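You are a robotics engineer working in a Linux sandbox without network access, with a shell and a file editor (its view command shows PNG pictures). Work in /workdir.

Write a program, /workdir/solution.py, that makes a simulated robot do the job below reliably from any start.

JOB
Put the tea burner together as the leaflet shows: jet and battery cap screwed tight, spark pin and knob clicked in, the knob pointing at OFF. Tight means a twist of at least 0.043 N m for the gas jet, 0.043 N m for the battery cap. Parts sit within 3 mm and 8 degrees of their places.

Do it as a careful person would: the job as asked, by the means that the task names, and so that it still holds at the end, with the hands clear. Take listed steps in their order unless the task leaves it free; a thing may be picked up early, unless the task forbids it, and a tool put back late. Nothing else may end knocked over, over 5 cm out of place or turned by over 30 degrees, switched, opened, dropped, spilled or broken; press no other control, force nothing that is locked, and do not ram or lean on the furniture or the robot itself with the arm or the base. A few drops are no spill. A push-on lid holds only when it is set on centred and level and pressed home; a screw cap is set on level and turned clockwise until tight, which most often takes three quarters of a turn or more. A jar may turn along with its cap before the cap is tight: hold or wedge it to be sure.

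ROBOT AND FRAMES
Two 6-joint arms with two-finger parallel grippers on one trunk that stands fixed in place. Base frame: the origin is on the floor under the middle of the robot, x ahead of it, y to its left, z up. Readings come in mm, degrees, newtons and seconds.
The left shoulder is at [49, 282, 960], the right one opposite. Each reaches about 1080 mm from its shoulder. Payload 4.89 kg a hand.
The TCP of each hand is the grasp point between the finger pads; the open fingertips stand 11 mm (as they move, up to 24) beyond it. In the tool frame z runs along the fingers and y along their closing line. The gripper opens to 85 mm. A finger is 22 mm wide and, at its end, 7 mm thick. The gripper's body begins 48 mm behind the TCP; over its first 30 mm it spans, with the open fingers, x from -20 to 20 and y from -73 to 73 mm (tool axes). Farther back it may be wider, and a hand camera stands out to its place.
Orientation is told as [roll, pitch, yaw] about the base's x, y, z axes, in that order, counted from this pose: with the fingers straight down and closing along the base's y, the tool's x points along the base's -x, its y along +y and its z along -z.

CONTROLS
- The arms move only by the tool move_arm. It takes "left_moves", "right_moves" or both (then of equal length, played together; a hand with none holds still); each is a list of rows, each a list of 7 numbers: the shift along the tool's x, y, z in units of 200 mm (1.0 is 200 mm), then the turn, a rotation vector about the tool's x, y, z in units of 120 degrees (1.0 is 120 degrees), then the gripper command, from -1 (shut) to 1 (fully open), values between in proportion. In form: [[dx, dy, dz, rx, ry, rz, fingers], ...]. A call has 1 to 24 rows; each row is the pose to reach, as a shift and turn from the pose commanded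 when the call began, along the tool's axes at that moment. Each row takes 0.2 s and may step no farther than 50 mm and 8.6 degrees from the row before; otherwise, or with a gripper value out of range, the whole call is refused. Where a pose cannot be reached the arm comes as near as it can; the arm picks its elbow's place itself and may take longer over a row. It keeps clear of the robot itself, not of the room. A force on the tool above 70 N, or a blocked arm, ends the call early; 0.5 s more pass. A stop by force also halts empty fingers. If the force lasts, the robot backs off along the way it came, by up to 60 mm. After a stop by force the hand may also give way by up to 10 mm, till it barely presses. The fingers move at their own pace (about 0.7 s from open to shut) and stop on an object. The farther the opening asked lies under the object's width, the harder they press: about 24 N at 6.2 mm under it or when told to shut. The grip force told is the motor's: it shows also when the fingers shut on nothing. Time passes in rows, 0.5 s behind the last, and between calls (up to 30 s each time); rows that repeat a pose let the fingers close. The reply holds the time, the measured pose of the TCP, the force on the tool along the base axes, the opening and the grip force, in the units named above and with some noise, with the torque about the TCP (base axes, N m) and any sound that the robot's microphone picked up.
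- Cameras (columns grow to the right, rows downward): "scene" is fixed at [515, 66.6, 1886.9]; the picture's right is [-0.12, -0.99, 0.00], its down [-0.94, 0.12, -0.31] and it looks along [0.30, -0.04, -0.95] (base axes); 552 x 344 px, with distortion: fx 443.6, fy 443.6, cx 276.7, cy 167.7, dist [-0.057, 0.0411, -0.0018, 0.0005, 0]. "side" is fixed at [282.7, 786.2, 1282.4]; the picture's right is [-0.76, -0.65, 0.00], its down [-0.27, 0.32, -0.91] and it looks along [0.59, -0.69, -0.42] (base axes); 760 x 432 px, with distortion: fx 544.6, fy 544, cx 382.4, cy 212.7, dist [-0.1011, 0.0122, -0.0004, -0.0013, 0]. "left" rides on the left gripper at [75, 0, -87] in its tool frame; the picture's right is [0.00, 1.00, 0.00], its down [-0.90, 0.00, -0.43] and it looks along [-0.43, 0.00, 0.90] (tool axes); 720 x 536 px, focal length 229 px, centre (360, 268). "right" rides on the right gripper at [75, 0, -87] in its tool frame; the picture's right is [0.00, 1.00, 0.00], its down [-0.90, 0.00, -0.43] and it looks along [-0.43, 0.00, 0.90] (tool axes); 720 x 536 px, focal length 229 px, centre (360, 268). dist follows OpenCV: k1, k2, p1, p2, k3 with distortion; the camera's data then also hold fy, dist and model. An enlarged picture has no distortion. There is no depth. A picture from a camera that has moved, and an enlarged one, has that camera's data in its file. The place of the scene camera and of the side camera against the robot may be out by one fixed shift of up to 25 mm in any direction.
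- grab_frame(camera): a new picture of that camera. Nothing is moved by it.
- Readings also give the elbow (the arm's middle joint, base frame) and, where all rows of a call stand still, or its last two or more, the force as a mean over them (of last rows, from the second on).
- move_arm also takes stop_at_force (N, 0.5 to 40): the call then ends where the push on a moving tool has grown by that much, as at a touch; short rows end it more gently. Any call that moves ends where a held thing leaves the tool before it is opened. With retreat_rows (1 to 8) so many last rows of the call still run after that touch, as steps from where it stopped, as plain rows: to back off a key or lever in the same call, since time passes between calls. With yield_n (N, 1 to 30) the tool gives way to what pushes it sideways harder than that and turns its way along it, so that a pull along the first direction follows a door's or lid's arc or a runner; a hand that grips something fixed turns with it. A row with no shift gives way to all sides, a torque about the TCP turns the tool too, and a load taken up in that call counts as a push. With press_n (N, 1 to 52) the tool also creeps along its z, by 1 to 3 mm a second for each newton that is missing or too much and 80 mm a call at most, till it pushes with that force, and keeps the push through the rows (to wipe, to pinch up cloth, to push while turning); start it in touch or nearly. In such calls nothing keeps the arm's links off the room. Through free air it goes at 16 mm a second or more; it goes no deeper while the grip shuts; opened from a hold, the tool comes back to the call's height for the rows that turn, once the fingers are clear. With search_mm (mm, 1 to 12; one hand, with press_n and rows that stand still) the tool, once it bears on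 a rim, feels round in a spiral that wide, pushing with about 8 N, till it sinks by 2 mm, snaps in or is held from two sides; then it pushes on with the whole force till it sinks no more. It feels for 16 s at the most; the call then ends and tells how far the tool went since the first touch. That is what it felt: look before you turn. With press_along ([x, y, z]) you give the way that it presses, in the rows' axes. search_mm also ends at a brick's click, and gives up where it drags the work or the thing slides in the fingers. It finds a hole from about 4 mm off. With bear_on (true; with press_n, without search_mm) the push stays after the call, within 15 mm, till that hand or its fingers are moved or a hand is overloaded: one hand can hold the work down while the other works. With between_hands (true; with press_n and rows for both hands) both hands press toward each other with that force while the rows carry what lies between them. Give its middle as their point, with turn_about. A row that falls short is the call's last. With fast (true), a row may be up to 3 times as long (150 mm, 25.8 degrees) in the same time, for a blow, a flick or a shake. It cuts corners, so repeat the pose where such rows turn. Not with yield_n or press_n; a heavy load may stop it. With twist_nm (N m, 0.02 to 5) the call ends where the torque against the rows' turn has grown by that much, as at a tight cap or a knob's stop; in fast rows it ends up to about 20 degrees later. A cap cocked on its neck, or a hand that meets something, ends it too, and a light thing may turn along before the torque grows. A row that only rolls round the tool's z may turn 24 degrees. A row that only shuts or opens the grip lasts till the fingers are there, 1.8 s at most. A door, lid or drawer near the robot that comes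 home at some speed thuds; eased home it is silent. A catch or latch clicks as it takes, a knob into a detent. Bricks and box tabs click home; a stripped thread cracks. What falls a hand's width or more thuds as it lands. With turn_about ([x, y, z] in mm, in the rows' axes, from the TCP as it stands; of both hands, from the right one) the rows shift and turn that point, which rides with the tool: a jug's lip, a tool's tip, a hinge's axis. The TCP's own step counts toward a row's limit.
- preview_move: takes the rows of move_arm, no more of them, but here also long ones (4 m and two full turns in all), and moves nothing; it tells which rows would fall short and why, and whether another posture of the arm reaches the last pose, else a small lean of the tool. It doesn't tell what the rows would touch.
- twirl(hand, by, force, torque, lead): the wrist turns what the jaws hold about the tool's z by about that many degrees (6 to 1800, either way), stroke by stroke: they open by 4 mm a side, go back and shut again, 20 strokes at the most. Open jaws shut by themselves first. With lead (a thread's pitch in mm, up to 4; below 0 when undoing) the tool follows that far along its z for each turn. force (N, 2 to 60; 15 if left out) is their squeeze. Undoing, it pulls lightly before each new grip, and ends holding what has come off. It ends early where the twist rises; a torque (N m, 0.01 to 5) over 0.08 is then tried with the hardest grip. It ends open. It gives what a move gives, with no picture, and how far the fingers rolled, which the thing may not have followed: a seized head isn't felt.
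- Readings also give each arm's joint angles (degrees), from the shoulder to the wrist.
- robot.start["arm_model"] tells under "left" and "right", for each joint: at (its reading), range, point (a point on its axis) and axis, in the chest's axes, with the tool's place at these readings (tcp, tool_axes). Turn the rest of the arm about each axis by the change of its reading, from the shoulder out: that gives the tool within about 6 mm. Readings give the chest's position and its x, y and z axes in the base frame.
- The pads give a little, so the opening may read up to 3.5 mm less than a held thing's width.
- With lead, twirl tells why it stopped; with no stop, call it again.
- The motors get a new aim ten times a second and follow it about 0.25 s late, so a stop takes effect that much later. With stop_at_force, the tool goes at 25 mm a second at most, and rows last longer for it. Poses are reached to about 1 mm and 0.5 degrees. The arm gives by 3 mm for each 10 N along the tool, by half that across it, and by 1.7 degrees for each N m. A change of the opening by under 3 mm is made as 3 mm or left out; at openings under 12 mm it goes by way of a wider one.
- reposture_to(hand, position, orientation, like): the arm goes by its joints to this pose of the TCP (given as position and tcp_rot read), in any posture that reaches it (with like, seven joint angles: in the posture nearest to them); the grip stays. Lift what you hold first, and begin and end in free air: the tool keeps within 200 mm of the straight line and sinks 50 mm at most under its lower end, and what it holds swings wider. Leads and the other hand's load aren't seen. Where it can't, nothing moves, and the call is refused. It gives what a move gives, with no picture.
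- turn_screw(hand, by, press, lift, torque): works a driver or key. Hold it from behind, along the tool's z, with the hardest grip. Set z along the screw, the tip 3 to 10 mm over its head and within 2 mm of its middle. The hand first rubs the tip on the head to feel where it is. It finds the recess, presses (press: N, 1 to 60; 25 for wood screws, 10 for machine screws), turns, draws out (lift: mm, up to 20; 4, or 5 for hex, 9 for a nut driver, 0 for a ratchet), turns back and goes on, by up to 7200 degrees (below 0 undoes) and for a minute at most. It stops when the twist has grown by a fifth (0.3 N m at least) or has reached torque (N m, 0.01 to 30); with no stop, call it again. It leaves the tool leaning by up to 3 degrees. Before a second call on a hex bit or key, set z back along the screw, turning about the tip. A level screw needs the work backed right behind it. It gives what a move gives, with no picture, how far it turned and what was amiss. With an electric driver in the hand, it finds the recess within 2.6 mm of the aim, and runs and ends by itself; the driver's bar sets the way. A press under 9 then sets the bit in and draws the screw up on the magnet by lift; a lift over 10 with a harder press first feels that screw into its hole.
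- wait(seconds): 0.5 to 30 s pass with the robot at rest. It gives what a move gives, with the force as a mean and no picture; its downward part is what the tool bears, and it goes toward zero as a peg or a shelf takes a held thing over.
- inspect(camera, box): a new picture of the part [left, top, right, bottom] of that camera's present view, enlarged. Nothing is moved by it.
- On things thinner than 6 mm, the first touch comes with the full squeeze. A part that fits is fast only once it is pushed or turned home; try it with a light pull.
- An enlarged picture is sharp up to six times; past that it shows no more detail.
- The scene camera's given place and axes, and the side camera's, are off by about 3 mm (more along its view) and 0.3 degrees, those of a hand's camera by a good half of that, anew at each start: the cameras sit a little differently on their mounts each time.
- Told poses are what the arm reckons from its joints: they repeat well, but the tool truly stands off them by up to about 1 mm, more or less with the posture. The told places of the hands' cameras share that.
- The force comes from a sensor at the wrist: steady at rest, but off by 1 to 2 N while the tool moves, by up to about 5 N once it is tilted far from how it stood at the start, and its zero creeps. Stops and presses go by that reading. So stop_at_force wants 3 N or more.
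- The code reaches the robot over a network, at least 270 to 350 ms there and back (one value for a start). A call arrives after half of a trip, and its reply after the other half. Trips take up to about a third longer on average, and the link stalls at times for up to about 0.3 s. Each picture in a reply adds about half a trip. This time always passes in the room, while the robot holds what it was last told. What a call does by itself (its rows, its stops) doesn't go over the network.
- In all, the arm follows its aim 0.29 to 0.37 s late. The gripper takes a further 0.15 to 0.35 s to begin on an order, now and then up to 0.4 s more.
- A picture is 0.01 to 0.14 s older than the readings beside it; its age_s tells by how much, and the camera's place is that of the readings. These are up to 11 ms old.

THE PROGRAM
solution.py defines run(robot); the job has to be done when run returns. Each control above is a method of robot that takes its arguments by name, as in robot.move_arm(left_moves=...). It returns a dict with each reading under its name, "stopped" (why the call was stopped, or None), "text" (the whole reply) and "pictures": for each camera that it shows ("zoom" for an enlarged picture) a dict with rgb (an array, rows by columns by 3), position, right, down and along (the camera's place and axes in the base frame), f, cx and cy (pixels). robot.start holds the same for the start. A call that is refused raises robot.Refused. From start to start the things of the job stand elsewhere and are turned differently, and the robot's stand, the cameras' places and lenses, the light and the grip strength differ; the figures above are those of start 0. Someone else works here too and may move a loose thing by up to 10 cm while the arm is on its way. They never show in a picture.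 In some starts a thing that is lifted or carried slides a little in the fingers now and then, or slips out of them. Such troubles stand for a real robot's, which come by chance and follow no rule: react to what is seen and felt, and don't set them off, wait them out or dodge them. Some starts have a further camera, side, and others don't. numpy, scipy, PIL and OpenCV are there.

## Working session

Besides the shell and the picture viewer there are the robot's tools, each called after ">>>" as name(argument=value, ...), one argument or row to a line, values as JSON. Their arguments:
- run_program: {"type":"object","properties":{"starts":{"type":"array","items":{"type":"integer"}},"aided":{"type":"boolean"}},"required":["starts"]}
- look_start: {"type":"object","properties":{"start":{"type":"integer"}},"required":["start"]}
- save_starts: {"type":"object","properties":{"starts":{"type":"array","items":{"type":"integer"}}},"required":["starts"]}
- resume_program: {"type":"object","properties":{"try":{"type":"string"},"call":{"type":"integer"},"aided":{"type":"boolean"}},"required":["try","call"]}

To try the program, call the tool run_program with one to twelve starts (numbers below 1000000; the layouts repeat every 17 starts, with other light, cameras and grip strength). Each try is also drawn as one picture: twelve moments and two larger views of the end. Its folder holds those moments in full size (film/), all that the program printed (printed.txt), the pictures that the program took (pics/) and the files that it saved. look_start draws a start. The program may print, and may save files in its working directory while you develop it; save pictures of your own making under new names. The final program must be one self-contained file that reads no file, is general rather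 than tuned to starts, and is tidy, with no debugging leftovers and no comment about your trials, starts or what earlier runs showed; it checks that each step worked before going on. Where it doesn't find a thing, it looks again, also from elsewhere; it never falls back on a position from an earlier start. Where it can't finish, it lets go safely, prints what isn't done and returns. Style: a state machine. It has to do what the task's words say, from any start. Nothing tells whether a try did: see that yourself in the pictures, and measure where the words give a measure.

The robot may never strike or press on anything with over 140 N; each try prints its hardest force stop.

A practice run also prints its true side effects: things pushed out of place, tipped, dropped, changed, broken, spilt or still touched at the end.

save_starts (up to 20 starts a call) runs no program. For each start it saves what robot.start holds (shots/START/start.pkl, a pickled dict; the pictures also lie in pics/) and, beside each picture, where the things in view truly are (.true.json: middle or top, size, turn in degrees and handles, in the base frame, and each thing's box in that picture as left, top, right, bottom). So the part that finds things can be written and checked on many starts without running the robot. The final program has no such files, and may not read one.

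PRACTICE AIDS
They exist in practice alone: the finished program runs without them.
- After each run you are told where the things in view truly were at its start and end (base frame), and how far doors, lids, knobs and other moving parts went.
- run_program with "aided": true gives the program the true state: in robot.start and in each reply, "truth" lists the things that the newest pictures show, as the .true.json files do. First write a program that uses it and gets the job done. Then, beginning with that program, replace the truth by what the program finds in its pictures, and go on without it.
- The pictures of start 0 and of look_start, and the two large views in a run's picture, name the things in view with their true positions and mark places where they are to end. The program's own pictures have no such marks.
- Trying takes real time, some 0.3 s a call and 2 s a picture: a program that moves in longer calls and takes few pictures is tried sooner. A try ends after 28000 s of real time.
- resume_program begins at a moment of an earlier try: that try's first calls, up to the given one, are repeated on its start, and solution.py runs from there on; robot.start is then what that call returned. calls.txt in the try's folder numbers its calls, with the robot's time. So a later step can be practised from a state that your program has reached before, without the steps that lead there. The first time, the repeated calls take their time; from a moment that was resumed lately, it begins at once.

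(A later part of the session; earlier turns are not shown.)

```bash
cd /workdir/dev && cat p5_arm.py p6_plan.py
```

```text
# ---------------------------------------------------------------- the gripper and the arm

WIDE_OPEN = 85.0
SHUT = 0.0
PAD = 11.0
CRUISE = 80.0


def tip_reach(opening):
    """How far the fingertips stand beyond the TCP."""
    return math.sqrt(57.5 ** 2 - (opening / 2 - 5.65) ** 2) - 32.8


def lattice(x0, x1, y0, y1, z0, z1, step):
    """Points on the faces of a box."""
    spans = [np.linspace(a, b, math.ceil(abs(b - a) / step) + 1) for a, b in ((x0, x1), (y0, y1), (z0, z1))]
    points = np.stack(np.meshgrid(*spans), -1).reshape(-1, 3)
    return points[np.any((points == [x0, y0, z0]) | (points == [x1, y1, z1]), axis=1)]


@functools.lru_cache(64)
def gripper_points(opening, step):
    """The gripper in the tool frame; the farther from the tips, the coarser."""
    inner, tip = opening / 2, tip_reach(opening)
    finger = np.vstack([
        lattice(-PAD, PAD, inner, inner + 7, tip - 37, tip, step),
        lattice(-7.5, 7.5, inner + 7, inner + 13.5, tip - 25, tip - 7, step * 1.5),
        lattice(-7.5, 7.5, inner + 7, inner + 16, tip - 40, tip - 25, step * 1.5),
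        lattice(-19, 19, inner, inner + 19, tip - 55, tip - 36, step * 2),
        lattice(-19, 19, inner / 2, inner + 30, tip - 70, tip - 48, step * 2),
        *[lattice(-15, 15, y - 5, y + 5, z - 5, z + 5, step * 2)
          for y, z in spaced((inner + 25.6, tip - 51), (57 + inner / 8, -63 - 0.55 * inner), 6) if z > -56]])
    return np.vstack([finger, finger * [1, -1, 1], lattice(-20, 20, -70, 70, -95, -48, step * 3)])


HOUSING = np.vstack([
    *[circle(40, z, 20) for z in range(-95, -300, -30)],
    lattice(-55, -37, -18, 18, -120, -80, 18), lattice(58, 98, -17, 17, -120, -81, 12)])


def pad_edges(opening):
    """The edges of the finger pads that the hand's own camera sees."""
    inner, tip = opening / 2, tip_reach(opening) - 0.5
    lines = [((PAD, inner + y, tip - 35), (PAD, inner + y, tip - 5)) for y in (1.7, 6.8)] + [
        ((PAD, inner + 1.7, tip - 37), (PAD, inner + 6.8, tip - 37)),
        ((10, inner, tip - 1.3), (10, inner + 6.8, tip - 1.3)),
        ((-7, inner, tip), (7, inner, tip)),
        ((-PAD, inner, tip - 35), (-PAD, inner, tip - 5))]
    edges = np.vstack([edge_line(*np.multiply(line, [1, side, 1]), -UP, -UP) for line in lines for side in (-1, 1)])
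    return Shape().add(edges[:, 0], GREY, edges)


def rows_between(a, b, length=45.0, angle=8.0):
    """How many rows it takes from pose a to pose b."""
    return max(norm(b[:3, 3] - a[:3, 3]) / length, norm(turn_of(inv(a) @ b)) / angle)


def between(a, b, share):
    pose = a @ turn(*turn_of(inv(a) @ b) * share)
    pose[:3, 3] = a[:3, 3] + share * (b[:3, 3] - a[:3, 3])
    return pose


def paced(path, length=45.0, angle=8.0):
    """Evenly spaced rows along a path of poses, without its first."""
    marks = np.cumsum([0.0] + [rows_between(a, b, length, angle) + 1e-9 for a, b in zip(path, path[1:])])
    at = np.interp(np.linspace(0, marks[-1], math.ceil(marks[-1]) + 1)[1:], marks, range(len(path)))
    first = np.minimum(at.astype(int), len(path) - 2)
    return [between(path[k], path[k + 1], t - k) for k, t in zip(first, at)]


def raised(pose, height):
    return shift(z=height) @ pose


class Readings:
    """The robot, with the newest of each of its readings."""

    def __init__(self, robot):
        self.robot = robot
        self.latest = dict(robot.start)
        self.heard = ''

    def call(self, control, **arguments):
        reply = getattr(self.robot, control)(**arguments)
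        self.latest.update(reply)
        self.heard += str(reply.get('heard', ''))
        debug.called(control, arguments, reply) #DBG
        return reply


class Hand:
    """One arm with its gripper and its camera."""

    ARM, WRIST, TOOL, SIDESTEP = 817.0, 100.0, 242.0, 134.0

    def __init__(self, readings, name):
        self.readings, self.name = readings, name
        self.base = np.add(readings.latest['chest position'], readings.latest['arm_model'][name]['point'][0])
        self.side = math.copysign(1.0, self.base[1])
        self.asked = WIDE_OPEN
        picture = readings.latest['pictures'][name]
        camera = shift(*picture['position'])
        camera[:3, :3] = np.transpose([picture['right'], picture['down'], picture['along']])
        self.mount = inv(self.pose) @ camera
        self.lens = View(picture, camera)
        self.calibrate(self.lens.toward(self.pose))

    def calibrate(self, view):
        """Finds where the camera truly sits from how it sees the finger pads."""
        seen, score = fit_shape([view], pad_edges(self.opening), self.pose, motions_of(self.pose, x=5, y=5, z=6), search=3)
        if score > 0.45:
            self.mount = inv(seen) @ self.pose @ self.mount
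        debug.say('calibrated', self.name, self.mount[:3, 3], score) #DBG

    def reading(self, key):
        return self.readings.latest[f'{self.name}_{key}']

    @property
    def pose(self):
        roll, pitch, yaw = self.reading('tcp_rot')
        return shift(*self.reading('position')) @ turn(z=yaw) @ turn(y=pitch) @ turn(x=roll) @ FINGERS_DOWN

    @property
    def opening(self):
        return float(self.reading('grip_width'))

    @property
    def force(self):
        return np.array(self.reading('wrist_force'), float)

    def bearing(self, points):
        """The heading of the arm's plane, in radians, with the wrist at these points."""
        x, y = np.moveaxis(points[..., :2] - self.base[:2], -1, 0)
        return np.arctan2(y, x) + self.side * np.arcsin(self.SIDESTEP / np.maximum(np.hypot(x, y), 200))

    def posture(self, poses):
        """For tool poses: the reach to spare, the last joint's angle, and the places of the wrist's joints."""
        x, z = poses[..., :3, 0], poses[..., :3, 2]
        third = poses[..., :3, 3] - self.TOOL * z
        bearing = self.bearing(third)
        across = np.stack([-np.sin(bearing), np.cos(bearing), 0 * bearing], -1)
        link = unit(np.cross(z, across))
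        second = third - self.WRIST * link
        first = second + self.side * self.SIDESTEP * across
        roll = np.degrees(np.arctan2((np.cross(x, link) * z).sum(-1), -(link * x).sum(-1)))
        return self.ARM - np.linalg.norm(first - self.base, axis=-1), roll, np.stack([first, second, third], -2)

    def within_reach(self, pose, spare=6.0):
        """The pose, drawn toward the shoulder as far as need be."""
        short = max(spare - self.posture(pose)[0], 0.0)
        return shift(*unit((self.base - pose[:3, 3]) * [1, 1, 0]) * short * 1.1) @ pose

    def blend(self, start, goal):
        """Poses from start to goal that turn the way the last joint allows."""
        leans, yaws = [], []
        for pose in (start, goal):
            lean = swing(-UP, pose[:3, 2])
            _, roll, wrist = self.posture(pose)
            nearest = math.degrees(self.bearing(wrist[2])) - roll
            leans.append(turn_of(lean))
            yaws.append(nearest + wrap(heading(-(inv(lean) @ pose)[:3, 0]) - nearest))
        count = 2 + math.ceil(max(rows_between(start, goal, 15, 5), abs(yaws[1] - yaws[0]) / 8))
        return [shift(*place) @ turn(*lean) @ turn(z=yaw) @ FINGERS_DOWN for place, lean, yaw in zip(
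            np.linspace(start[:3, 3], goal[:3, 3], count), np.linspace(*leans, count), np.linspace(*yaws, count))]

    def rows(self, poses):
        """The arguments of a move through these poses."""
        fingers, rows = float(np.clip(2 * self.asked / WIDE_OPEN - 1, -1, 1)), []
        for step in inv(self.pose) @ np.array(poses):
            rows.append([*map(float, step[:3, 3] / 200), *map(float, turn_of(step) / 120), fingers])
        return {f'{self.name}_moves': rows}

    def can_follow(self, poses):
        """Whether the arm could run through these poses without falling short."""
        try:
            return 'fall short' not in self.readings.call('preview_move', **self.rows(some(poses, 24)))['text']
        except self.readings.robot.Refused:
            return True

    def play(self, poses, opening=None, **options):
        """Runs the tool through the poses, a row for each. Returns whether it was stopped or fell short."""
        self.asked = self.asked if opening is None else opening
        pace = (140, 24) if options.get('fast') else (49, 8.5)
        while len(poses):
            poses = paced([self.pose, poses[0]], *pace) + list(poses[1:])
            count = next((k for k, pose in enumerate(poses[:24]) if norm(turn_of(inv(self.pose) @ pose)) > 165), 24)
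            now, poses = poses[:count], poses[count:]
            try:
                stopped = self.readings.call('move_arm', **self.rows(now), **options)['stopped']
            except self.readings.robot.Refused:
                debug.say('REFUSED') #DBG
                return True
            if stopped or rows_between(self.pose, now[-1], 10, 6) > 1:
                return True
        return False

    def go(self, *goals, opening=None, **options):
        return self.play(paced([self.pose, *goals]), opening, **options)

    def set_fingers(self, opening):
        self.play([self.pose], opening)

    def rise(self, height):
        return self.go(self.within_reach(raised(self.pose, height), 2))

    def push(self, rise, force):
        """Moves slowly up or down till the load has grown by the force. Returns whether it did."""
        return self.play(paced([self.pose, raised(self.pose, rise)], max(1.5, abs(rise) / 23)), stop_at_force=force)

    def feel_round(self):
        """Bears lightly straight down, feeling for the way in."""
        self.play([self.pose] * 3, press_n=8, search_mm=4, press_along=[float(k) for k in -self.pose[2, :3]])

    def route(self, start, goal, relief, load=NO_POINTS, fast=False):
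        """Rows that rise, cross over everything in the way, and come straight down on the goal."""
        bulk = np.vstack([gripper_points(round(self.opening), 4), gripper_points(round(self.asked), 4), HOUSING, load])
        path = self.blend(start, goal)
        for _ in range(2):
            path = [path[0], *map(self.within_reach, path[1:-1]), path[-1]]
            poses = np.array(path)
            from_ends = np.min([np.linalg.norm((poses - end)[:, :2, 3], axis=1) for end in (start, goal)], 0)
            heights = poses[:, 2, 3]
            clearance = heights + (poses[:, 2, :3] @ bulk.T).min(1) - relief.table
            lifts = np.maximum(relief.overlap(poses, bulk, ROOMY) + 14, np.minimum(2 * from_ends, CRUISE) - clearance).clip(0)
            path = [raised(pose, lift) for pose, lift in zip(path, arch(heights + lifts) - heights)]
        pace = (70, 15) if fast else (45, 8)
        rise, descent = ([*paced(ends, *pace)] if rows_between(*ends) > 0.02 else []
                         for ends in ([start, path[0]], [path[-1], goal]))
        across = paced(path, *pace)
        return rise + rise[-1:] + across + across[-1:] + descent + descent[-1:]

    def travel(self, goal, relief, load=NO_POINTS, opening=None):
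        """Goes to a pose over everything in the way. Returns whether it was stopped."""
        fast = len(load) == 0
        self.asked = self.asked if opening is None else opening
        return self.play(self.route(self.pose, goal, relief, load, fast), **({'fast': True} if fast else {}))

    def look(self, points=None, margin=8.0):
        """A picture from this hand, enlarged round the points."""
        camera = self.pose @ self.mount
        frame = np.array([self.lens.width, self.lens.height], float)
        middle, size = frame / 2, frame
        if points is not None:
            local = moved(inv(camera), points)
            depth = np.maximum(local[:, 2:], 20)
            low, high = (np.clip(extreme(frame / 2 + self.lens.focal * (local[:, :2] + sign * margin) / depth, 0), 0, frame)
                         for extreme, sign in ((np.min, -1), (np.max, 1)))
            size = frame * max(((high - low) / frame).max(), 1 / 6)
            middle = np.clip((low + high) / 2, size / 2, frame - size / 2)
        corners = [int(round(edge)) for edge in (*middle - size / 2, *middle + size / 2)]
        picture = self.readings.call('inspect', camera=self.name, box=corners)['pictures']['zoom']
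        view = View(picture, camera, moved(self.pose, gripper_points(round(self.opening), 1.2)))
        debug.looked(self, view) #DBG
        return view


def arch(heights):
    """The lowest curve over the heights that never sags."""
    heights = np.array(heights, float)
    for a in range(len(heights)):
        for b in range(a + 2, len(heights)):
            heights[a:b + 1] = np.maximum(heights[a:b + 1], np.linspace(heights[a], heights[b], b - a + 1))
    return heights


# ---------------------------------------------------------------- the parts and their grips

ROUND = tuple(range(0, 360, 15))
SIXTHS = tuple(range(0, 360, 60))
QUARTERS = (0, 90, 180, 270)
BOTH_WAYS = (0, 180)
LEANS = (0, 6, -6, 12, -12, 18, -18, 25, -25, 33, -33)
STEEP_LEANS = (0, 18, -18, 36, -36, 45, -45, 54, -54)


@dataclass
class Grip:
    """A way to hold a part: the tool's pose in the part's frame, and the openings on it and round it."""
    tool: np.ndarray
    width: float
    opening: float
    cost: float


def pinches(point, width, floor, yaws=(0,), leans=LEANS, roll=0.0, cost=0.0, rest=np.eye(4)):
    """Grips whose pads meet the part round a point, and reach down to the floor's height.

    They are laid out for the part resting as `rest` has it, at yaw 0 closing along y.
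    """
    grips = []
    for lean in leans:
        sine, cosine = abs(math.sin(math.radians(lean))), math.cos(math.radians(lean))
        depth = point[2] - floor
        behind = depth * sine / cosine
        ahead = min(depth * cosine / max(sine, 1e-6), 2 * PAD / cosine - behind)
        corner = shift(x=(ahead - behind) / 2, z=-depth)
        pad = corner @ turn(y=abs(lean)) @ shift(x=-PAD, z=tip_reach(width)) @ FINGERS_DOWN
        pad = turn(z=180) @ pad @ turn(z=180) if lean < 0 else pad
        for yaw in yaws:
            tool = inv(rest) @ shift(*point) @ turn(z=yaw) @ turn(x=roll) @ pad
            grips += [Grip(tool, width, min(width + gap, WIDE_OPEN), cost + extra) for gap, extra in ((16, 0), (8, 1.5))]
    return grips


def about_axis(grips, angles):
    return [Grip(turn(z=a) @ g.tool, g.width, g.opening, g.cost) for a in angles for g in grips]


def lying(radius, length):
    """The pose of a rod lying along x with its middle over the origin."""
    return shift(z=radius) @ turn(y=90) @ shift(z=-length / 2)


def on_deck(x, y, z):
    return shift(x, y, DECK + z)


@dataclass
class Part:
    """One step of the leaflet."""
    name: str
    seat: np.ndarray            # its pose on the body
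    entry: float                # how far over its seat it begins to go in
    symmetry: tuple             # the turns about its axis that leave it alike
    grips: list
    mate: str = 'body'          # what it is aimed by
    proud: float = 0.0          # how far over its seat it stays till it is clicked or screwed home
    pitch: float = 0.0          # of its thread, if it has one
    turns: float = 0.0          # that its thread takes
    rests: tuple = (np.eye(4),)  # how it may lie on the table
    reversible: bool = False    # whether it is alike either way up

    @property
    def shape(self):
        return SHAPES[self.name]


PIN_LYING, BATTERY_LYING = lying(5, 39), lying(7.1, 50)
PIN_IN_BLOCK = shift(26, 0, 15)
PARTS = {part.name: part for part in (
    Part('gas jet', on_deck(0, 0, 13), 5.5, SIXTHS, pinches((0, 0, 6), 14.2, 1.8, yaws=(90,)), proud=3.5, pitch=1.0, turns=3),
    Part('drip ring', on_deck(0, 0, 0), 9, (0,),
         about_axis(pinches((0, 63.6, 12), 4.8, 7.5, roll=-9) + pinches((0, 63.6, 12), 4.8, 7.5, (180,), roll=9), ROUND)),
    Part('spark pin', on_deck(*PIN_SOCKET, 1.3), 7.5, ROUND,
         pinches((0, 0, 26), 10, 17)
         + pinches((3, 0, 5), 10, 1, BOTH_WAYS, STEEP_LEANS, rest=PIN_LYING)
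         + [grip for x in (-15, 15) for grip in pinches((x, 0, 5), 10, 1, BOTH_WAYS, (0,), cost=1.5, rest=PIN_LYING)]
         + [grip for y in (0, -6, 6) for grip in pinches((0, y, 5), 39, 1, (90, 270), (0,), cost=3, rest=PIN_LYING)],
         proud=7.0, rests=(PIN_LYING,)),
    Part('burner cup', on_deck(0, 0, 3), 11, ROUND, pinches((0, 0, 27), 58, 20)),
    Part('flame ring', on_deck(0, 0, 30), 7, ROUND, pinches((0, 0, 11.5), 58, 7.2), 'burner cup'),
    Part('burner cap', on_deck(0, 0, 40), 7, ROUND, pinches((0, 0, 9), 54, 7.0), 'flame ring'),
    Part('pan support', on_deck(0, 0, 0.5), 5, QUARTERS,
         about_axis(pinches((0, 60.2, 59), 45.5, 54, BOTH_WAYS) + pinches((72, 0, 54), 5, 40, BOTH_WAYS, cost=3), (45,))),
    Part('trivet', on_deck(0, 0, 57.5), 8, QUARTERS, pinches((29, 0, 16), 4.6, 10, BOTH_WAYS), 'pan support'),
    Part('knob collar', on_deck(*VALVE, 0), 9, ROUND, pinches((0, 0, 5), 48, 1.5), reversible=True),
    Part('gas knob', on_deck(*VALVE, 8.5), 12, (0,),
         pinches((0, 0, 19), 11.5, 13, BOTH_WAYS) + pinches((0, 0, 5), 38, 1.5, ROUND, LEANS[::2] + (-40, -47), cost=2), proud=2.0),
    Part('battery', on_deck(*BATTERY_TUBE, -28), 40, ROUND,
         pinches((0, 0, 45.5), 14.2, 41.7) + pinches((17, 0, 7.1), 14.2, 2.5, BOTH_WAYS, STEEP_LEANS, rest=BATTERY_LYING),
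         rests=(np.eye(4), BATTERY_LYING)),
    Part('battery cap', on_deck(*BATTERY_TUBE, 4), 10, ROUND, pinches((0, 0, 16), 30, 10), proud=4.0, pitch=2.0, turns=2),
)}
BLOCK = Part('block', np.eye(4), 0, (0,), [grip for x in (0, -20, 20) for grip in pinches((x, 0, 17), 50, 12.5, BOTH_WAYS, cost=abs(x) / 20)])


# ---------------------------------------------------------------- planning a carry

TIGHT, SNUG, EASY, ROOMY, WRIST_ROOM = 1.5, 4.5, 10.5, 19.5, 60.0
STEEPEST = 58.0
REGRIP_COST = 8.0
BUMP_COST = 8.0


class Relief:
    """The height of whatever stands on the table, cell by cell, and the tool poses at which a hand has met something."""

    CELL, CORNER, SIZE = 1.5, np.array([350.0, -900.0]), np.array([700, 1200])

    def __init__(self, table, clouds, bumps=()):
        self.table, self.bumps = table, bumps
        self.heights = np.full(self.SIZE, table, np.float32)
        self.grown = {}
        for cloud in clouds:
            np.maximum.at(self.heights, self.cells(cloud), cloud[:, 2].astype(np.float32))

    def cells(self, points):
        at = np.clip(((points[..., :2] - self.CORNER) / self.CELL).astype(int), 0, self.SIZE - 1)
        return at[..., 0], at[..., 1]

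    def under(self, points, margin):
        """The greatest height within the margin round each point; for a margin below zero, the least."""
        if margin not in self.grown:
            width = 2 * round(abs(margin) / self.CELL) + 1
            brush = cv2.getStructuringElement(cv2.MORPH_ELLIPSE if margin < ROOMY else cv2.MORPH_RECT, (width, width))
            self.grown[margin] = (cv2.dilate if margin > 0 else cv2.erode)(self.heights, brush)
        return self.grown[margin][self.cells(points)]

    def overlap(self, poses, points, margin):
        """For each pose, how far it must rise for the points that ride with it to be clear."""
        world = riding(poses, points)
        return (self.under(world, margin) - world[..., 2]).max(-1)

    def gap(self, poses, points):
        """For each pose, how far it must rise or sink for the points to rest on something."""
        return np.clip(0, self.overlap(poses, points, -SNUG), self.overlap(poses, points, SNUG))

    def room(self, points):
        """How far each point is from the nearest thing."""
        bare = (self.heights < self.table + 1).astype(np.uint8)
        return cv2.distanceTransform(bare, cv2.DIST_L2, 5)[self.cells(points)] * self.CELL


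def strain(hand, poses, grip, relief):
    """How awkward each tool pose is for the hand, and infinite where it can't be had."""
    spare, roll, wrist = hand.posture(poses)
    tilt = np.degrees(np.arccos(np.clip(-poses[:, 2, 2], -1, 1)))
    cost = np.where((spare > 8) & (np.abs(roll) < 163) & (tilt < STEEPEST), (roll / 130) ** 2 + (tilt / 20) ** 2, np.inf)
    cost[(relief.under(wrist, WRIST_ROOM) + WRIST_ROOM > wrist[..., 2]).any(1)] = np.inf
    cost += np.maximum(-hand.side * wrist[:, 2, 1] - 100, 0) / 60 + (4 * poses[:, 2, 1]) ** 2
    for bump in relief.bumps:
        alike = np.abs((poses * bump)[:, :3, :3].sum(1)).min(1) > 0.985
        cost += BUMP_COST * (alike & (np.linalg.norm((poses - bump)[:, :3, 3], axis=1) < 15))
    left = np.flatnonzero(np.isfinite(cost))
    if len(left):
        poses = poses[left]
        fingers = np.vstack([gripper_points(round(grip.opening), 4), gripper_points(round(grip.width), 4)])
        lifted = poses.copy()
        lifted[:, 2, 3] += np.maximum(relief.overlap(poses, np.vstack([fingers, HOUSING]), ROOMY) + 14, 45)
        spare = hand.posture(lifted)[0]
        hits = (relief.overlap(poses, fingers, TIGHT) > -0.3) | (relief.overlap(poses, HOUSING, EASY) > -5)
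        cost[left] += (np.where(hits | (spare < 3), np.inf, np.maximum(25 - spare, 0) / 12)
                       + 2.5 * (relief.overlap(poses, fingers, SNUG) > 0) + 0.8 * (relief.overlap(poses, fingers, EASY) > 0)
                       + 1.5 * (relief.overlap(poses, HOUSING, ROOMY) > -15))
    return cost


def best_turn(hand, grip, pose, angles, relief):
    """Of a part's poses turned by these angles, the one that suits the grip best, after its cost."""
    poses = np.array([pose @ turn(z=a) for a in angles])
    costs = strain(hand, poses @ grip.tool, grip, relief)
    return costs.min(), poses[costs.argmin()]


def best_seat(hand, grip, part, seat, relief):
    """The same at the part's seat; a part that is screwed on goes where a long stroke begins."""
    if not part.pitch:
        return best_turn(hand, grip, seat, part.symmetry, relief)
    poses = np.array([seat @ turn(z=-a) for a in ROUND])
    costs = strain(hand, poses @ grip.tool, grip, relief)
    ahead = np.array([np.roll(costs, -k) for k in range(len(ROUND))])
    length = np.isfinite(np.cumsum(ahead, 0)).sum(0)
    costs = np.where(length > 6, costs.min() + 40 / np.maximum(length, 1), np.inf)
    return costs.min(), poses[costs.argmin()]


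@dataclass
class Move:
    """One carry of a thing by one hand: to its seat, or to another place on the table."""
    cost: float
    part: Part
    hand: Hand
    grip: Grip
    source: np.ndarray
    target: np.ndarray
    final: bool = False
    tipping: bool = False       # whether the thing is left to drop onto its foot


def cheapest(moves, count):
    return sorted((move for move in moves if np.isfinite(move.cost)), key=lambda move: move.cost)[:count]


def ways_to_take(hands, part, pose, relief):
    """Moves, as yet without a target, for each grip that is free on a part."""
    for hand in hands:
        for grip in part.grips:
            cost, source = best_turn(hand, grip, pose, part.symmetry, relief)
            if np.isfinite(cost):
                yield Move(cost + grip.cost, part, hand, grip, source, source)


def to_rest(move, rest, relief, extra=0.0):
    cost, target = best_turn(move.hand, move.grip, rest, move.part.symmetry, relief)
    return replace(move, cost=move.cost + cost + extra, target=target, final=False, tipping=False)


def to_seat(move, seat, relief):
    cost, target = best_seat(move.hand, move.grip, move.part, seat, relief)
    return replace(move, cost=move.cost + cost, target=target, final=True, tipping=False)


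def from_above(move, rest):
    """Whether the move's grip could take the part as it rests."""
    return any(tilt_of(rest @ turn(z=a) @ move.grip.tool) > 180 - STEEPEST for a in move.part.symmetry)


def plan_moves(hands, part, pose, seat, relief, rests):
    """The first carries of the easiest ways to the seat; `rests` lists poses to put the part down in."""
    picks = list(ways_to_take(hands, part, pose, relief))
    moves, picks = [to_seat(pick, seat, relief) for pick in picks], cheapest(picks, 10)
    places = cheapest((place for place in ways_to_take(hands, part, seat, relief) if rests and from_above(place, rests[0][0])), 16)
    best = min([move.cost for move in moves], default=np.inf)
    for rest, cost in rests if picks and places and best > picks[0].cost + places[0].cost + REGRIP_COST - 2 else ():
        cost += REGRIP_COST + min(to_rest(place, rest, relief).cost for place in places)
        if cost + picks[0].cost < best + 2:
            moves += [to_rest(pick, rest, relief, cost) for pick in picks]
            best = min(move.cost for move in moves)
    return cheapest(moves, 24)


def grips_when_fallen(part, pose):
    """Grips across the widest place of a fallen part, each with the heading of its top and the tool's lean toward that."""
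    points = moved(pose, part.shape.points)
    for yaw in [heading(pose[:3, 2])] if tilt_of(pose) < 155 else heading(pose[:3, 1]) + np.array(ROUND[::2]):
        across = turn(z=yaw)[:3, 1]
        reach = points @ across
        width, middle = np.ptp(reach), (reach.min() + reach.max()) / 2
        point = np.mean([points[side * (reach - middle) > width / 2 - 0.4].mean(0) for side in (-1, 1)], 0)
        floor = max(points[:, 2].min() + 1.2, point[2] - 6)
        for grip in pinches(point, width, floor, (yaw, yaw + 180), STEEP_LEANS, rest=pose) if width < WIDE_OPEN - 12 else ():
            x, _, z = -(turn(z=-yaw) @ pose @ grip.tool)[:3, 2]
            yield grip, yaw, math.degrees(math.atan2(x, z))


def plan_righting(hands, part, pose, relief, spots):
    """Carries that take a fallen part and set it down nearer upright."""
    moves = []
    for grip, yaw, lean in grips_when_fallen(part, pose):
        fingers = moved(grip.tool, gripper_points(round(grip.width), 4))
        for hand, last_lean in ((hand, last_lean) for hand in hands for last_lean in (18, 36, 45, 54)):
            swung = min(tilt_of(pose), lean + last_lean)
            left = tilt_of(pose) - swung
            if left > 25 and swung < 85:
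                continue
            attitude = turn(y=-swung) @ turn(z=-yaw) @ shift(*-moved(pose, part.shape.middle)) @ pose
            foot, tips = (moved(attitude, points)[:, 2].min() for points in (part.shape.points, fingers))
            fall = max(foot - tips + 1, 0)
            cost = grip.cost + left / 4 + fall / 4 + strain(hand, pose[None] @ grip.tool, grip, relief)[0]
            for spot, extra in spots if np.isfinite(cost) else ():
                targets = np.array([shift(*spot, relief.table - foot + fall) @ turn(z=a) @ attitude for a in ROUND])
                costs = strain(hand, targets @ grip.tool, grip, relief)
                moves.append(Move(cost + extra + costs.min(), part, hand, grip, pose, targets[costs.argmin()], tipping=True))
    return cheapest(moves, 24)
```

```bash
cd /workdir/dev && cat p7_survey.py p8_hunt.py dbg.py
```

```text
# ---------------------------------------------------------------- finding things on the table

def ramp(value, none, full):
    return np.clip((value - none) / (full - none), 0, 1)


def table_colour(view, table):
    """The colour of the table in a picture from high over it."""
    pixels = view.project(lattice(620, 1100, -500, 500, table, table, 10))[0]
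    columns, rows = pixels[view.inside(pixels)].astype(int).T
    return np.median(view.rgb[rows, columns], 0).astype(np.float32)


def paint_maps(view, colour):
    """For each paint, how much each pixel looks like it; colours are judged against the table's."""
    light, green, blue = np.moveaxis(np.log((cv2.GaussianBlur(view.rgb.astype(np.float32), (0, 0), 0.6) + 8) / (colour + 8)), 2, 0)
    red = light - green
    yellow = green - blue - 0.2 * red
    return {
        TABLE: ramp(np.abs(red), 0.26, 0.14) * ramp(np.abs(yellow), 0.16, 0.08) * ramp(light, -1.2, -0.8),
        BLACK: ramp(light, -0.45, -0.8) * ramp(np.abs(yellow), 0.3, 0.2),
        GREY: ramp(red, -0.15, -0.3) * ramp(np.abs(yellow), 0.25, 0.12) * ramp(light, -1.1, -0.7),
        YELLOW: ramp(yellow, 0.1, 0.22),
        RED: ramp(red, 0.18, 0.35) * ramp(yellow, 0.2, 0.05),
        BLUE: ramp(yellow, -0.12, -0.3) * ramp(red, 0.2, 0.0)}


class Chart:
    """A picture of the table laid out on the floor plan, without what has been accounted for."""

    CELL, CORNER, SIZE, BORDER = 2.0, np.array([540.0, -720.0]), (350, 700), 110

    def __init__(self, view, table):
        self.view, self.table = view, table
        self.colour = table_colour(view, table)
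        self.paints = paint_maps(view, self.colour)
        self.open = np.ones((view.height, view.width), np.float32)
        self.layers = {}
        self.cover(view.fingers, 9)

    def cover(self, cloud, margin=2):
        """Takes a thing's picture out of the search."""
        pixels, depth = self.view.project(cloud)
        columns, rows = np.rint(pixels[self.view.inside(pixels) & (depth > 1)]).astype(int).T
        mask = np.ones_like(self.open)
        mask[rows, columns] = 0
        self.open = self.open * cv2.erode(mask, np.ones((2 * margin - 1,) * 2, np.uint8))
        self.layers = {}

    def layer(self, paint, height):
        """The paint (or, for None, what is in sight at all) along the rays through a level plane."""
        if (paint, height) not in self.layers:
            corners = np.array([[0, 0], [0, 1], [1, 0], [1, 1]], np.float32) * 50 + 150
            places = np.column_stack([self.CORNER + (corners - self.BORDER) * self.CELL, np.full(4, self.table + height)])
            local = (places - self.view.eye) @ self.view.axes.T
            pixels = self.view.centre + self.view.focal * local[:, :2] / local[:, 2:]
            warp = cv2.getPerspectiveTransform(corners[:, ::-1].copy(), pixels.astype(np.float32))
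            picture = self.open if paint is None else self.paints[paint] * self.open
            size = [int(n) for n in np.add(self.SIZE, 2 * self.BORDER)[::-1]]
            self.layers[paint, height] = cv2.warpPerspective(picture, warp, size, flags=cv2.INTER_LINEAR | cv2.WARP_INVERSE_MAP)
        return self.layers[paint, height]

    def window(self, layer, offset=(0, 0)):
        i, j = np.rint(np.divide(offset, self.CELL)).astype(int) + self.BORDER
        return layer[i:i + self.SIZE[0], j:j + self.SIZE[1]]

    def match(self, stencil, yaw):
        """For each cell, how well the stencil's paint lies there with bare table on all sides."""
        inner, paint, sides, top = stencil
        score = sum(self.window(self.layer(paint, 3 * round(z / 3)), (x, y)) for x, y, z in moved(turn(z=yaw), inner))
        bare, seen = (np.maximum(self.layer(kind, 0), self.layer(kind, top)) for kind in (TABLE, None))
        for side in sides:
            offsets = moved(turn(z=yaw), side)[:, :2]
            score *= (1 + sum(self.window(bare, at) for at in offsets)) / (1 + sum(self.window(seen, at) for at in offsets))
        return score / len(inner)

    def likeness(self, shape, pose, past):
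        """How far the picture bears out a shape's paints, less for a shape that is mostly hidden."""
        points = moved(pose, shape.points)
        facing, seen = (self.view.toward(pose, clouds).shows(points, points) for clouds in ((), past))
        columns, rows = np.rint(self.view.project(points[seen])[0]).astype(int).T
        borne = sum(self.paints[paint][rows, columns][shape.paint[seen] == paint].sum() for paint in set(shape.paint))
        return float(borne / (0.7 * seen.sum() + 0.3 * max(facing.sum(), 0.3 * len(points))))


def stencil_of(shape):
    """Points inside a resting shape with their paints, points round it, and its height."""
    cell, margin = Chart.CELL, 6
    corner = shape.points[:, :2].min(0) - margin * cell
    cells = tuple(np.rint((shape.points[:, :2] - corner) / cell).astype(int).T)
    size = np.max(cells, 1) + margin + 1
    main = np.bincount(shape.paint).argmax()
    low, high = np.full(size, np.inf), np.full(size, -np.inf)
    np.minimum.at(low, cells, np.where(shape.paint == main, shape.points[:, 2], 1e3))
    np.maximum.at(high, cells, np.where(shape.paint == main, shape.points[:, 2], -1e3))
    solid = np.isfinite(low).astype(np.uint8)
    depth, gap = (cv2.distanceTransform(mask, cv2.DIST_L2, 3) for mask in (solid, 1 - solid))
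    inner, outer = np.argwhere((depth > 1.2) & (high >= low)), np.argwhere((gap > 1.2) & (gap < 3.2))
    inner, outer = (np.random.default_rng(0).permutation(found)[:count] for found, count in ((inner, 70), (outer, 56)))
    heights = 0.25 * low[tuple(inner.T)] + 0.75 * high[tuple(inner.T)]
    outer = outer[np.argsort((np.arctan2(*((outer - size / 2) / size).T) + np.pi / 4) % (2 * np.pi))]
    sides = np.array_split(np.pad(corner + outer * cell, ((0, 0), (0, 1))), 4)
    return np.column_stack([corner + inner * cell, heights]), main, sides, round(high.max())


def breadth(shape):
    return float(np.ptp(shape.points[:, :2], axis=0).max())


def is_round(points):
    """Whether these points look about as wide from every side."""
    widths = np.ptp(points[::5] @ circle(1, 0, 0.3).T, axis=0)
    return widths.max() < 1.2 * widths.min()


def settle(view, name, pose, reach, past, trust_turn=False):
    """Fits a resting thing to a picture, trying each turn of it that looks much alike from above."""
    shape, view = SHAPES[name], view.toward(pose, past)
    points = moved(pose, shape.points)
    middle = (points.min(0) + points.max(0)) / 2
    period = 360 // len(PARTS[name].symmetry) if name in PARTS and tilt_of(pose) < 45 else 360
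    if period == 360 // len(ROUND):
        return fit_shape([view], shape, pose, motions_of(x=reach, y=reach), 2)
    turns = (0,) if trust_turn else range(0, period, 20) if is_round(points) else BOTH_WAYS
    spread = 4 if trust_turn else 12
    fits = [fit_shape([view], shape, turned_about(pose, middle, turn(z=a)), motions_of(x=reach, y=reach, c=spread), 3) for a in turns]
    return max(fits, key=lambda fit: fit[1])


class Survey:
    """What pictures from high over the table show on it."""

    def __init__(self, views, table, earlier):
        self.charts = [Chart(view, table) for view in views]
        self.table, self.earlier = table, earlier
        self.poses, self.clouds = {}, []

    def accept(self, name, pose):
        self.poses[name] = pose
        self.clouds.append(moved(pose, SHAPES[name].points))
        for chart in self.charts:
            chart.cover(self.clouds[-1])

    def guesses(self, shape, rest):
        """The places where the colours best suit a shape that rests in this way."""
        resting = shape.at(rest)
        stencil, yaws = stencil_of(resting), [0] if is_round(resting.points) and shape is not BODY else range(0, 180, 10)
        scores = np.array([np.max([chart.match(stencil, yaw) for chart in self.charts], 0) for yaw in yaws])
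        enough, apart = max(0.15, 0.55 * scores.max()), int(breadth(resting) / 2 / Chart.CELL) + 5
        for _ in range(3):
            k, i, j = np.unravel_index(scores.argmax(), scores.shape)
            if scores[k, i, j] > enough:
                place = Chart.CORNER + Chart.CELL * np.array([i, j])
                yield float(scores[k, i, j]), shift(*place, self.table) @ turn(z=yaws[k]) @ rest
            scores[:, max(i - apart, 0):i + apart, max(j - apart, 0):j + apart] = 0

    def likeliest(self, name):
        """A thing's likeliest pose, after its score by colours and edges."""
        shape, found = SHAPES[name], [(0.0, None)]
        guesses = [guess for rest in (PARTS[name].rests if name in PARTS else [np.eye(4)]) for guess in self.guesses(shape, rest)]
        if name == 'spark pin' and 'block' in self.poses:
            guesses.append((0.8, self.poses['block'] @ PIN_IN_BLOCK))
        if name in self.earlier:
            guesses.append((0.8, self.earlier[name]))
        for match, pose in guesses:
            chart = max(self.charts, key=lambda chart: chart.likeness(shape, pose, self.clouds))
            pose, edges = settle(chart.view, name, pose, 5 + breadth(shape) / 30, self.clouds)
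            found.append((match * edges * chart.likeness(shape, pose, self.clouds), pose))
        debug.say('   ', name, sorted([round(f[0], 2) for f in found[1:]])[::-1]) #DBG
        return max(found, key=lambda entry: entry[0])

    def find(self, names):
        """Accounts for the things, the large and the plain to see first."""
        names = sorted(names, key=lambda name: -breadth(SHAPES[name]))
        for enough in (0.3, 0.17, 0.07):
            for name in names:
                if name not in self.poses:
                    score, pose = self.likeliest(name)
                    if score > enough:
                        self.accept(name, pose)


class Ground:
    """The table top as a survey shows it: spots well inside it, and what is neither table nor a thing of the job."""

    TALL = 320.0

    def __init__(self, survey):
        self.table = survey.table
        bare, seen = (np.max([chart.window(chart.layer(paint, 0)) for chart in survey.charts], 0) > 0.5 for paint in (TABLE, None))
        brush = np.ones((9, 9), np.uint8)
        patches = cv2.morphologyEx(np.uint8(bare), cv2.MORPH_OPEN, np.ones((21, 21), np.uint8))
        top = np.zeros_like(patches)
        if patches.any():
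            cv2.fillConvexPoly(top, cv2.convexHull(cv2.findNonZero(patches)), 1)
        inland = cv2.distanceTransform(np.pad(top, 1), cv2.DIST_L2, 5)[1:-1, 1:-1] * Chart.CELL
        unknown = cv2.morphologyEx(np.uint8(seen & ~bare), cv2.MORPH_OPEN, brush)
        self.foreign = np.pad(cv2.dilate(unknown | 1 - top, brush), 1, constant_values=1)
        self.spots = Chart.CORNER + 10 * Chart.CELL * np.argwhere((inland > 70)[::10, ::10])
        clutter = Chart.CORNER + Chart.CELL * np.argwhere(unknown & (inland > 12))
        self.clutter = np.column_stack([clutter, np.full(len(clutter), self.table + self.TALL)])

    def foreign_in(self, view):
        """The pixels of a picture that look at something foreign."""
        pixels = np.stack(np.meshgrid(np.arange(view.width), np.arange(view.height)), -1)
        rays = np.pad((pixels - view.centre) / view.focal, ((0, 0), (0, 0), (0, 1)), constant_values=1) @ view.axes
        places = view.eye[:2] + rays[..., :2] * (self.table - view.eye[2]) / np.minimum(rays[..., 2:], -1e-3)
        cells = np.clip((places - Chart.CORNER) / Chart.CELL + 1.5, 0, np.add(Chart.SIZE, 1)).astype(int)
        return self.foreign[cells[..., 0], cells[..., 1]] > 0
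# ---------------------------------------------------------------- finding a part that may lie any way

class Clues:
    """The paints and edges in a picture that the known things do not account for."""

    BINS = 8

    def __init__(self, view, colour, ground, known, near):
        clouds = [moved(pose, SHAPES[name].points) for name, pose in known.items()]
        self.view = view = view.toward(shift(*near), clouds)
        self.scale = float(view.focal / view.project(near)[1])
        paints = paint_maps(view, colour)
        self.paints = np.array([paints[paint] for paint in sorted(paints)])
        foreign = ground.foreign_in(view) & (self.marked(np.vstack(clouds), 3) == 0)
        self.paints *= ~foreign
        for cloud, name in zip(clouds, known):
            for paint in set(SHAPES[name].paint):
                self.paints[paint] *= 1 - 0.7 * self.marked(cloud[SHAPES[name].paint == paint], 1.5)
        grain = max(self.scale / 2, 1)
        tone = (cv2.GaussianBlur(view.tone, (0, 0), grain - 0.7) - cv2.GaussianBlur(view.tone, (0, 0), 3 * grain)) * grain
        slopes = np.array([cv2.Sobel(tone, cv2.CV_32F, *order) for order in ((1, 0), (0, 1))])
        dx, dy = np.take_along_axis(slopes, np.hypot(*slopes).argmax(2)[None, ..., None], 3)[..., 0]
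        edges = cv2.Canny((dx * 1000).astype(np.int16), (dy * 1000).astype(np.int16), 170, 340, L2gradient=True) > 0
        outlines = [view.visible_edges(SHAPES[name], pose)[:, 0] for name, pose in known.items()]
        edges &= foreign + self.marked(np.vstack(outlines), 1.5) + self.marked(view.fingers, 0.5) == 0
        across = np.degrees(np.arctan2(dy, dx))
        self.gaps = [cv2.distanceTransform(np.uint8(~edges | (np.abs(wrap(across - a, 180)) > 24)), cv2.DIST_L2, 3) / self.scale
                     for a in np.arange(self.BINS) * 180 / self.BINS + 90]
        self.nearness = None

    def marked(self, points, margin):
        """The pixels within the margin round these points."""
        pixels, depth = self.view.project(points)
        columns, rows = np.rint(pixels[self.view.inside(pixels) & (depth > 1)]).astype(int).T
        mask = np.zeros((self.view.height, self.view.width), np.uint8)
        mask[rows, columns] = 1
        return cv2.dilate(mask, np.ones((2 * math.ceil(margin * self.scale) + 1,) * 2, np.uint8))

    def soften(self, tolerance):
        """Sets how near an edge must lie; edges count for less where they are dense."""
        near = [np.exp(-0.5 * (gap / tolerance) ** 2) for gap in self.gaps]
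        width = int(12 * tolerance * self.scale)
        self.nearness = np.array([layer - cv2.blur(layer, (width, width)) for layer in near])

    def sample(self, points):
        """The rows and columns of points, and whether each is in sight."""
        view = self.view
        pixels, depth = view.project(points)
        seen = view.inside(pixels)
        columns, rows = np.moveaxis((pixels + 0.5).astype(int) * seen[..., None], -1, 0)
        return rows, columns, seen & (depth < view.screen[(rows / view.cell).astype(int), (columns / view.cell).astype(int)] + 8)

    def weigh(self, poses, points, paint, edges):
        """For each pose, the sums of the paint that is found, the paint in sight, and the same for edges."""
        rows, columns, seen = self.sample(riding(poses, points))
        painted = (self.paints[paint, rows, columns] * seen).sum(1), seen.sum(1) / len(points)
        eyes = riding(inv(poses), self.view.eye[None]).astype(np.float32)[:, 0]
        first, second = (eyes @ edges[:, k].T > (edges[:, 0] * edges[:, k]).sum(1) for k in (2, 3))
        weight = (first ^ second) + (first & second) * np.float32(0.5) * ((edges[:, 2] * edges[:, 3]).sum(1) < 0.8)
        places = riding(poses, edges[:, 0])
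        dx, dy = np.moveaxis(self.view.project(riding(poses, edges[:, 0] + edges[:, 1]))[0] - self.view.project(places)[0], -1, 0)
        rows, columns, seen = self.sample(places)
        near = self.nearness[np.rint(np.arctan2(dy, dx) * self.BINS / np.pi).astype(int) % self.BINS, rows, columns]
        share = seen * weight / (weight.sum(1, keepdims=True) + 1e-6)
        return np.array([painted[0] / len(points), painted[1], (near * share).sum(1), share.sum(1)])


def faceted(shape):
    """A shape's edges, with its round walls broken into facets."""
    edges = [shape.edges]
    for frame, (r0, z0), (r1, z1) in shape.walls:
        normals = [moved(turn(z=a), [z1 - z0, 0, r0 - r1]) for a in (-15, 15)]
        line = edge_line([r0, 0, z0], [r1, 0, z1], *normals)
        edges += [moved_edges(frame @ turn(z=a), line) for a in range(0, 360, 30)]
    return np.vstack(edges)


def hunt(clues, shape, relief, zones, dead_ends=()):
    """The likeliest poses of a shape: many are tried, and the best are shaken into place.

    A zone is a place, how far round it to try, and how many poses to try there.
    """
    dice = np.random.default_rng(len(dead_ends))
    chosen = dice.choice(len(shape.points), 60)
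    points, paint = shape.points[chosen] - shape.middle, shape.paint[chosen]
    edges = moved_edges(shift(*-shape.middle), dice.permutation(faceted(shape))[:160])
    radius = np.linalg.norm(points, axis=1).mean()

    def scores(poses):
        painted, seen, edged, outlined = sum(clue.weigh(poses, points, paint, edges) for clue in clues)
        fresh = np.prod([np.linalg.norm(poses[:, :2, 3] - place[:2], axis=1) > 30 for place in dead_ends], 0)
        return (0.25 + painted / (seen + 0.3)) * (0.1 + edged / (outlined + 0.3)) * fresh

    def best(poses, count, apart):
        poses = poses[np.argsort(-np.concatenate([scores(chunk) for chunk in np.array_split(poses, len(poses) // 3000 + 1)]))]
        kinds = np.rint(np.column_stack([poses[:, :3, 3], 1.5 * radius * poses[:, :3, 2]]) / apart)
        return poses[np.sort(np.unique(kinds, axis=0, return_index=True)[1])[:count]]

    places = np.vstack([dice.normal(place[:2], spread, (tries, 2)) for place, spread, tries in zones])
    angles = dice.uniform(0, [360, 180, 360], (len(places), 3))
    angles[::2, 1] = dice.normal(0, 18, len(angles[::2]))
    poses = np.tile(np.eye(4), (len(places), 1, 1))
    poses[:, :2, 3], poses[:, :3, :3] = places, Rotation.from_euler('zyz', angles, degrees=True).as_matrix()
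    poses[:, 2, 3] = relief.overlap(poses, edges[:, 0], 0)
    for tolerance, kept in ((5, 1000), (3.5, 400), (2.5, 200), (1.8, 100), (1.2, 50), (0.8, 30)):
        for clue in clues:
            clue.soften(max(tolerance * min(radius / 20, 1), 1 / clue.scale))
        for _ in range(3):
            poses = best(poses, kept, 2 * tolerance + 2)
            shaken = np.repeat(poses, 4000 // kept, 0)
            sizes = tolerance * dice.uniform(0.1, 1.2, (len(shaken), 1))
            turns = Rotation.from_rotvec(dice.normal(0, 1 / radius, (len(shaken), 3)) * sizes)
            shaken[:, :3, :3] = turns.as_matrix() @ shaken[:, :3, :3]
            shaken[:, :3, 3] += dice.normal(0, 1, (len(shaken), 3)) * sizes
            shaken[:, 2, 3] += relief.gap(shaken, edges[:, 0])
            poses = np.vstack([poses, shaken])
    return list(best(poses, 5, radius) @ shift(*-shape.middle))


def levelled(part, pose, relief):
    """A pose made exact where it is close to one in which the part rests on a flat top."""
    shape = part.shape
    for rest in (np.eye(4), *part.rests):
        level = turn(z=heading(pose[:3, 2])) @ rest
        if math.radians(angle_between(pose[:3, 2], level[:3, 2])) * breadth(shape.at(rest)) < 5:
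            pose = turned_about(pose, moved(pose, shape.middle), swing(pose[:3, 2], level[:3, 2]))
    rise = relief.overlap(pose, shape.points, 0)
    return raised(pose, rise) if abs(rise) < 3 else pose


def make_out(clues, part, relief, lead):
    """How a part lies near a first guess, and how well pictures from close by bear that out."""
    shape, views, found = part.shape, [clue.view for clue in clues], []

    def weigh(pose):
        pose, score = fit_shape(views, shape, pose, motions_of(x=2, y=2, z=2, a=5, b=5, c=5), 3)
        length = sum(len(view.visible_edges(shape, pose)) for view in views)
        upright = tilt_of(pose) < 45
        if tilt_of(pose) < 90 or not part.reversible:
            found.append(((score - 0.3) * length * (1.15 if upright else 1.0), score, pose))

    for pose in (lead, *hunt(clues, shape, relief, [(moved(lead, shape.middle), 6 + breadth(shape) / 10, 25000)])):
        weigh(pose)
        weigh(pose @ turned_about(np.eye(4), shape.middle, turn(x=180)))
    _, score, pose = max(found, key=lambda entry: entry[0], default=(0.0, 0.0, lead))
    return levelled(part, pose, relief), score
import pickle, time, types, os
class Debug:
    lenient=False
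    def __init__(s): s.n=0; s.t=0; s.k=0; s.views=[]; s.truth={}; s.quiet=False; s.sb=[]
    def fmt(s,a):
        if isinstance(a,np.ndarray) and a.shape==(4,4): return '[%.1f %.1f %.1f | yaw %.1f tilt %.1f]'%(*a[:3,3],heading(a[:3,0] if tilt_of(a)<80 or tilt_of(a)>100 else a[:3,2]),tilt_of(a))
        if isinstance(a,np.ndarray): return str(np.round(a,1).tolist())
        if isinstance(a,(float,np.floating)): return '%.2f'%a
        return str(a)
    def say(s,*a):
        if a[0]=='SETBACK' and 'anew' not in a[2] and 'otherwise' not in a[2]: s.sb.append('%d %s: %s'%(s.n,a[1],a[2]))
        line='%3d %5.1f '%(s.n,s.t)+' '.join(map(s.fmt,a))
        if os.environ.get('SAY'): print(line)
        else:
            with open('log.txt','a') as f: f.write(line+'\n')
    def called(s,control,args,reply):
        s.n+=1; s.t=reply.get('time',s.t)
        for t in reply.get('truth') or []: s.truth[t['name']]=t
        if control in('inspect','grab_frame'): return
        if control=='preview_move': return s.say('    preview',reply['text'][:600].replace('\n',' | '))
        h='left' if 'left_moves' in args or args.get('hand')=='left' else 'right'
        opts={k:(np.round(v,2).tolist() if isinstance(v,list) else v) for k,v in args.items() if 'moves' not in k and k!='hand'}
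        extra=[l for l in reply['text'].split('\n') if l and not l.startswith(('left_','right_','chest','time','truth')) and 'joints allow a turn' not in l]
        s.say('    >',h[0],len(args.get(h+'_moves',[])),opts or '',reply[h+'_position'],reply[h+'_tcp_rot'],'F',reply[h+'_wrist_force'],'T',reply[h+'_torque'],'w',reply[h+'_grip_width'],reply[h+'_gripper_force'],' | '.join(extra)[:420])
    def looked(s,hand,view):
        view.tag=s.n
        c=np.eye(4); c[:3,:3]=view.axes.T; c[:3,3]=view.eye
        s.views.append(dict(n=s.n,hand=hand.name,camera=c,tool=hand.pose,opening=hand.opening,fits=[],picture=dict(rgb=cv2.imencode('.png',view.rgb)[1],f=view.focal,cx=view.centre[0]+.5,cy=view.centre[1]+.5),truth=dict(s.truth)))
        s.im=np.clip(view.rgb[::-1,::-1,::-1]*1.25,0,255).astype(np.uint8).copy(); s.line=0
    def draw(s,im,view,name,p,col=(0,255,0)):
        v=view if np.ndim(view.screen) else view.toward(p)
        for u in [view.width-1,view.height-1]-view.project(v.visible_edges(SHAPES[name],p)[:,0])[0]:
            cv2.circle(im,(int(u[0]*16),int(u[1]*16)),10,col,-1,cv2.LINE_AA,4)
    def fitted(s,view,label,name,p,score,before):
        s.say(label.upper(),name,p,score,'moved',(p-before)[:3,3],'turn',turn_of(p@inv(before)))
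        s.views[-1]['fits'].append((label,name,p,score,before)); pickle.dump(s.views[-1],open('view_%03d.pkl'%s.n,'wb'))
        s.draw(s.im,view,name,p,{'mate':(255,255,0),'slid':(0,0,255),'neighbour':(255,255,0)}.get(label,(0,255,0))); s.line+=1
        cv2.putText(s.im,'%d %s %s %.2f'%(s.n,label,name,score),(5,26*s.line),0,0.8,(0,255,255),2); cv2.imwrite('fit_%03d.jpg'%s.n,s.im)
    def surveyed(s,views,survey):
        ims=[]
        for v,r in zip(views,s.views[-len(views):]):
            im=v.rgb[::-1,::-1,::-1].copy(); pickle.dump(r,open('view_%03d.pkl'%r['n'],'wb'))
            for n,p in survey.poses.items():
                if n!='body' or True: s.draw(im,v,n,p)
            ims.append(im)
        cv2.imwrite('survey_%03d.jpg'%s.n,np.hstack(ims))
        s.say('SURVEY',*[x for n,p in survey.poses.items() for x in (n,p[:2,3].round())])
    def planned(s,m):
        d=lambda p:'%s spare %d roll %d'%(s.fmt(p),*m.hand.posture(p)[:2])
        s.say('PLAN',m.part.name,round(m.cost,1),m.hand.name,'final' if m.final else 'VIA','w',m.grip.width,m.grip.opening,'pick',d(m.source@m.grip.tool),'place',d(m.target@m.grip.tool))
    def screwed(s,*a): pass
    def verdict(s,job):
        if 'truth' not in job.readings.robot.start: return
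        s.truth={}; job.readings.call('grab_frame',camera='scene'); T=s.truth; b=T['tea burner body']
        B=shift(*b['centre'][:2],740)@turn(z=b['yaw']+90)@shift(21.7); bad=[]
        for n,p in PARTS.items():
            t=T.get({'trivet':'tea pan trivet'}.get(n,n))
            if t is None: bad.append(n+'?'); continue
            e=moved(inv(B@p.seat),[*t['centre'][:2],t['foot_top_z'][0]]); y=wrap(t['yaw']-b['yaw'],360/len(p.symmetry)) if len(p.symmetry)<5 else 0
            if norm(e[:2])>2.6 or abs(e[2])>1.3 or t['tilt']>3 or abs(y)>3: bad.append('%s %s yaw %d tilt %d'%(n,e.round(1),y,t['tilt']))
        print('VERDICT',bad or 'ok','setbacks',s.sb)
    def entered(s,job,state):
        s.say('== '+state.__name__)
        d={k:v for k,v in job.__dict__.items() if k not in('readings','hands','move')}
        m=job.move
        ck=dict(job=d,state=state.__name__,n=s.n,t=s.t,latest={k:v for k,v in job.readings.latest.items() if k not in('pictures','truth')},
            hands=[dict({k:v for k,v in h.__dict__.items() if k not in('readings','lens')},lens=(h.lens.width,h.lens.height,h.lens.focal)) for h in job.hands],
            move=m and dict(m.__dict__,hand=job.hands.index(m.hand),grip=m.grip.__dict__,part=m.part.name))
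        if s.n!=getattr(s,'saved',-1): pickle.dump(ck,open('ck_%03d.pkl'%s.n,'wb'))
        s.saved=s.n
    def restore(s,robot,ck):
        job=Job.__new__(Job); job.__dict__.update(ck['job']); s.n,s.t=ck['n'],ck['t']
        job.readings=Readings(robot); job.readings.latest={**ck['latest'],**robot.start}; job.hands=[]
        for d in ck['hands']:
            h=Hand.__new__(Hand); h.__dict__.update(d); h.readings=job.readings; h.lens=types.SimpleNamespace(**dict(zip(('width','height','focal'),d['lens']))); job.hands.append(h)
        m=ck['move']; job.move=m and Move(**dict(m,hand=job.hands[m['hand']],grip=Grip(**m['grip']),part=PARTS.get(m['part'],BLOCK)))
        return job,getattr(job,ck['state'])
debug=Debug()
```

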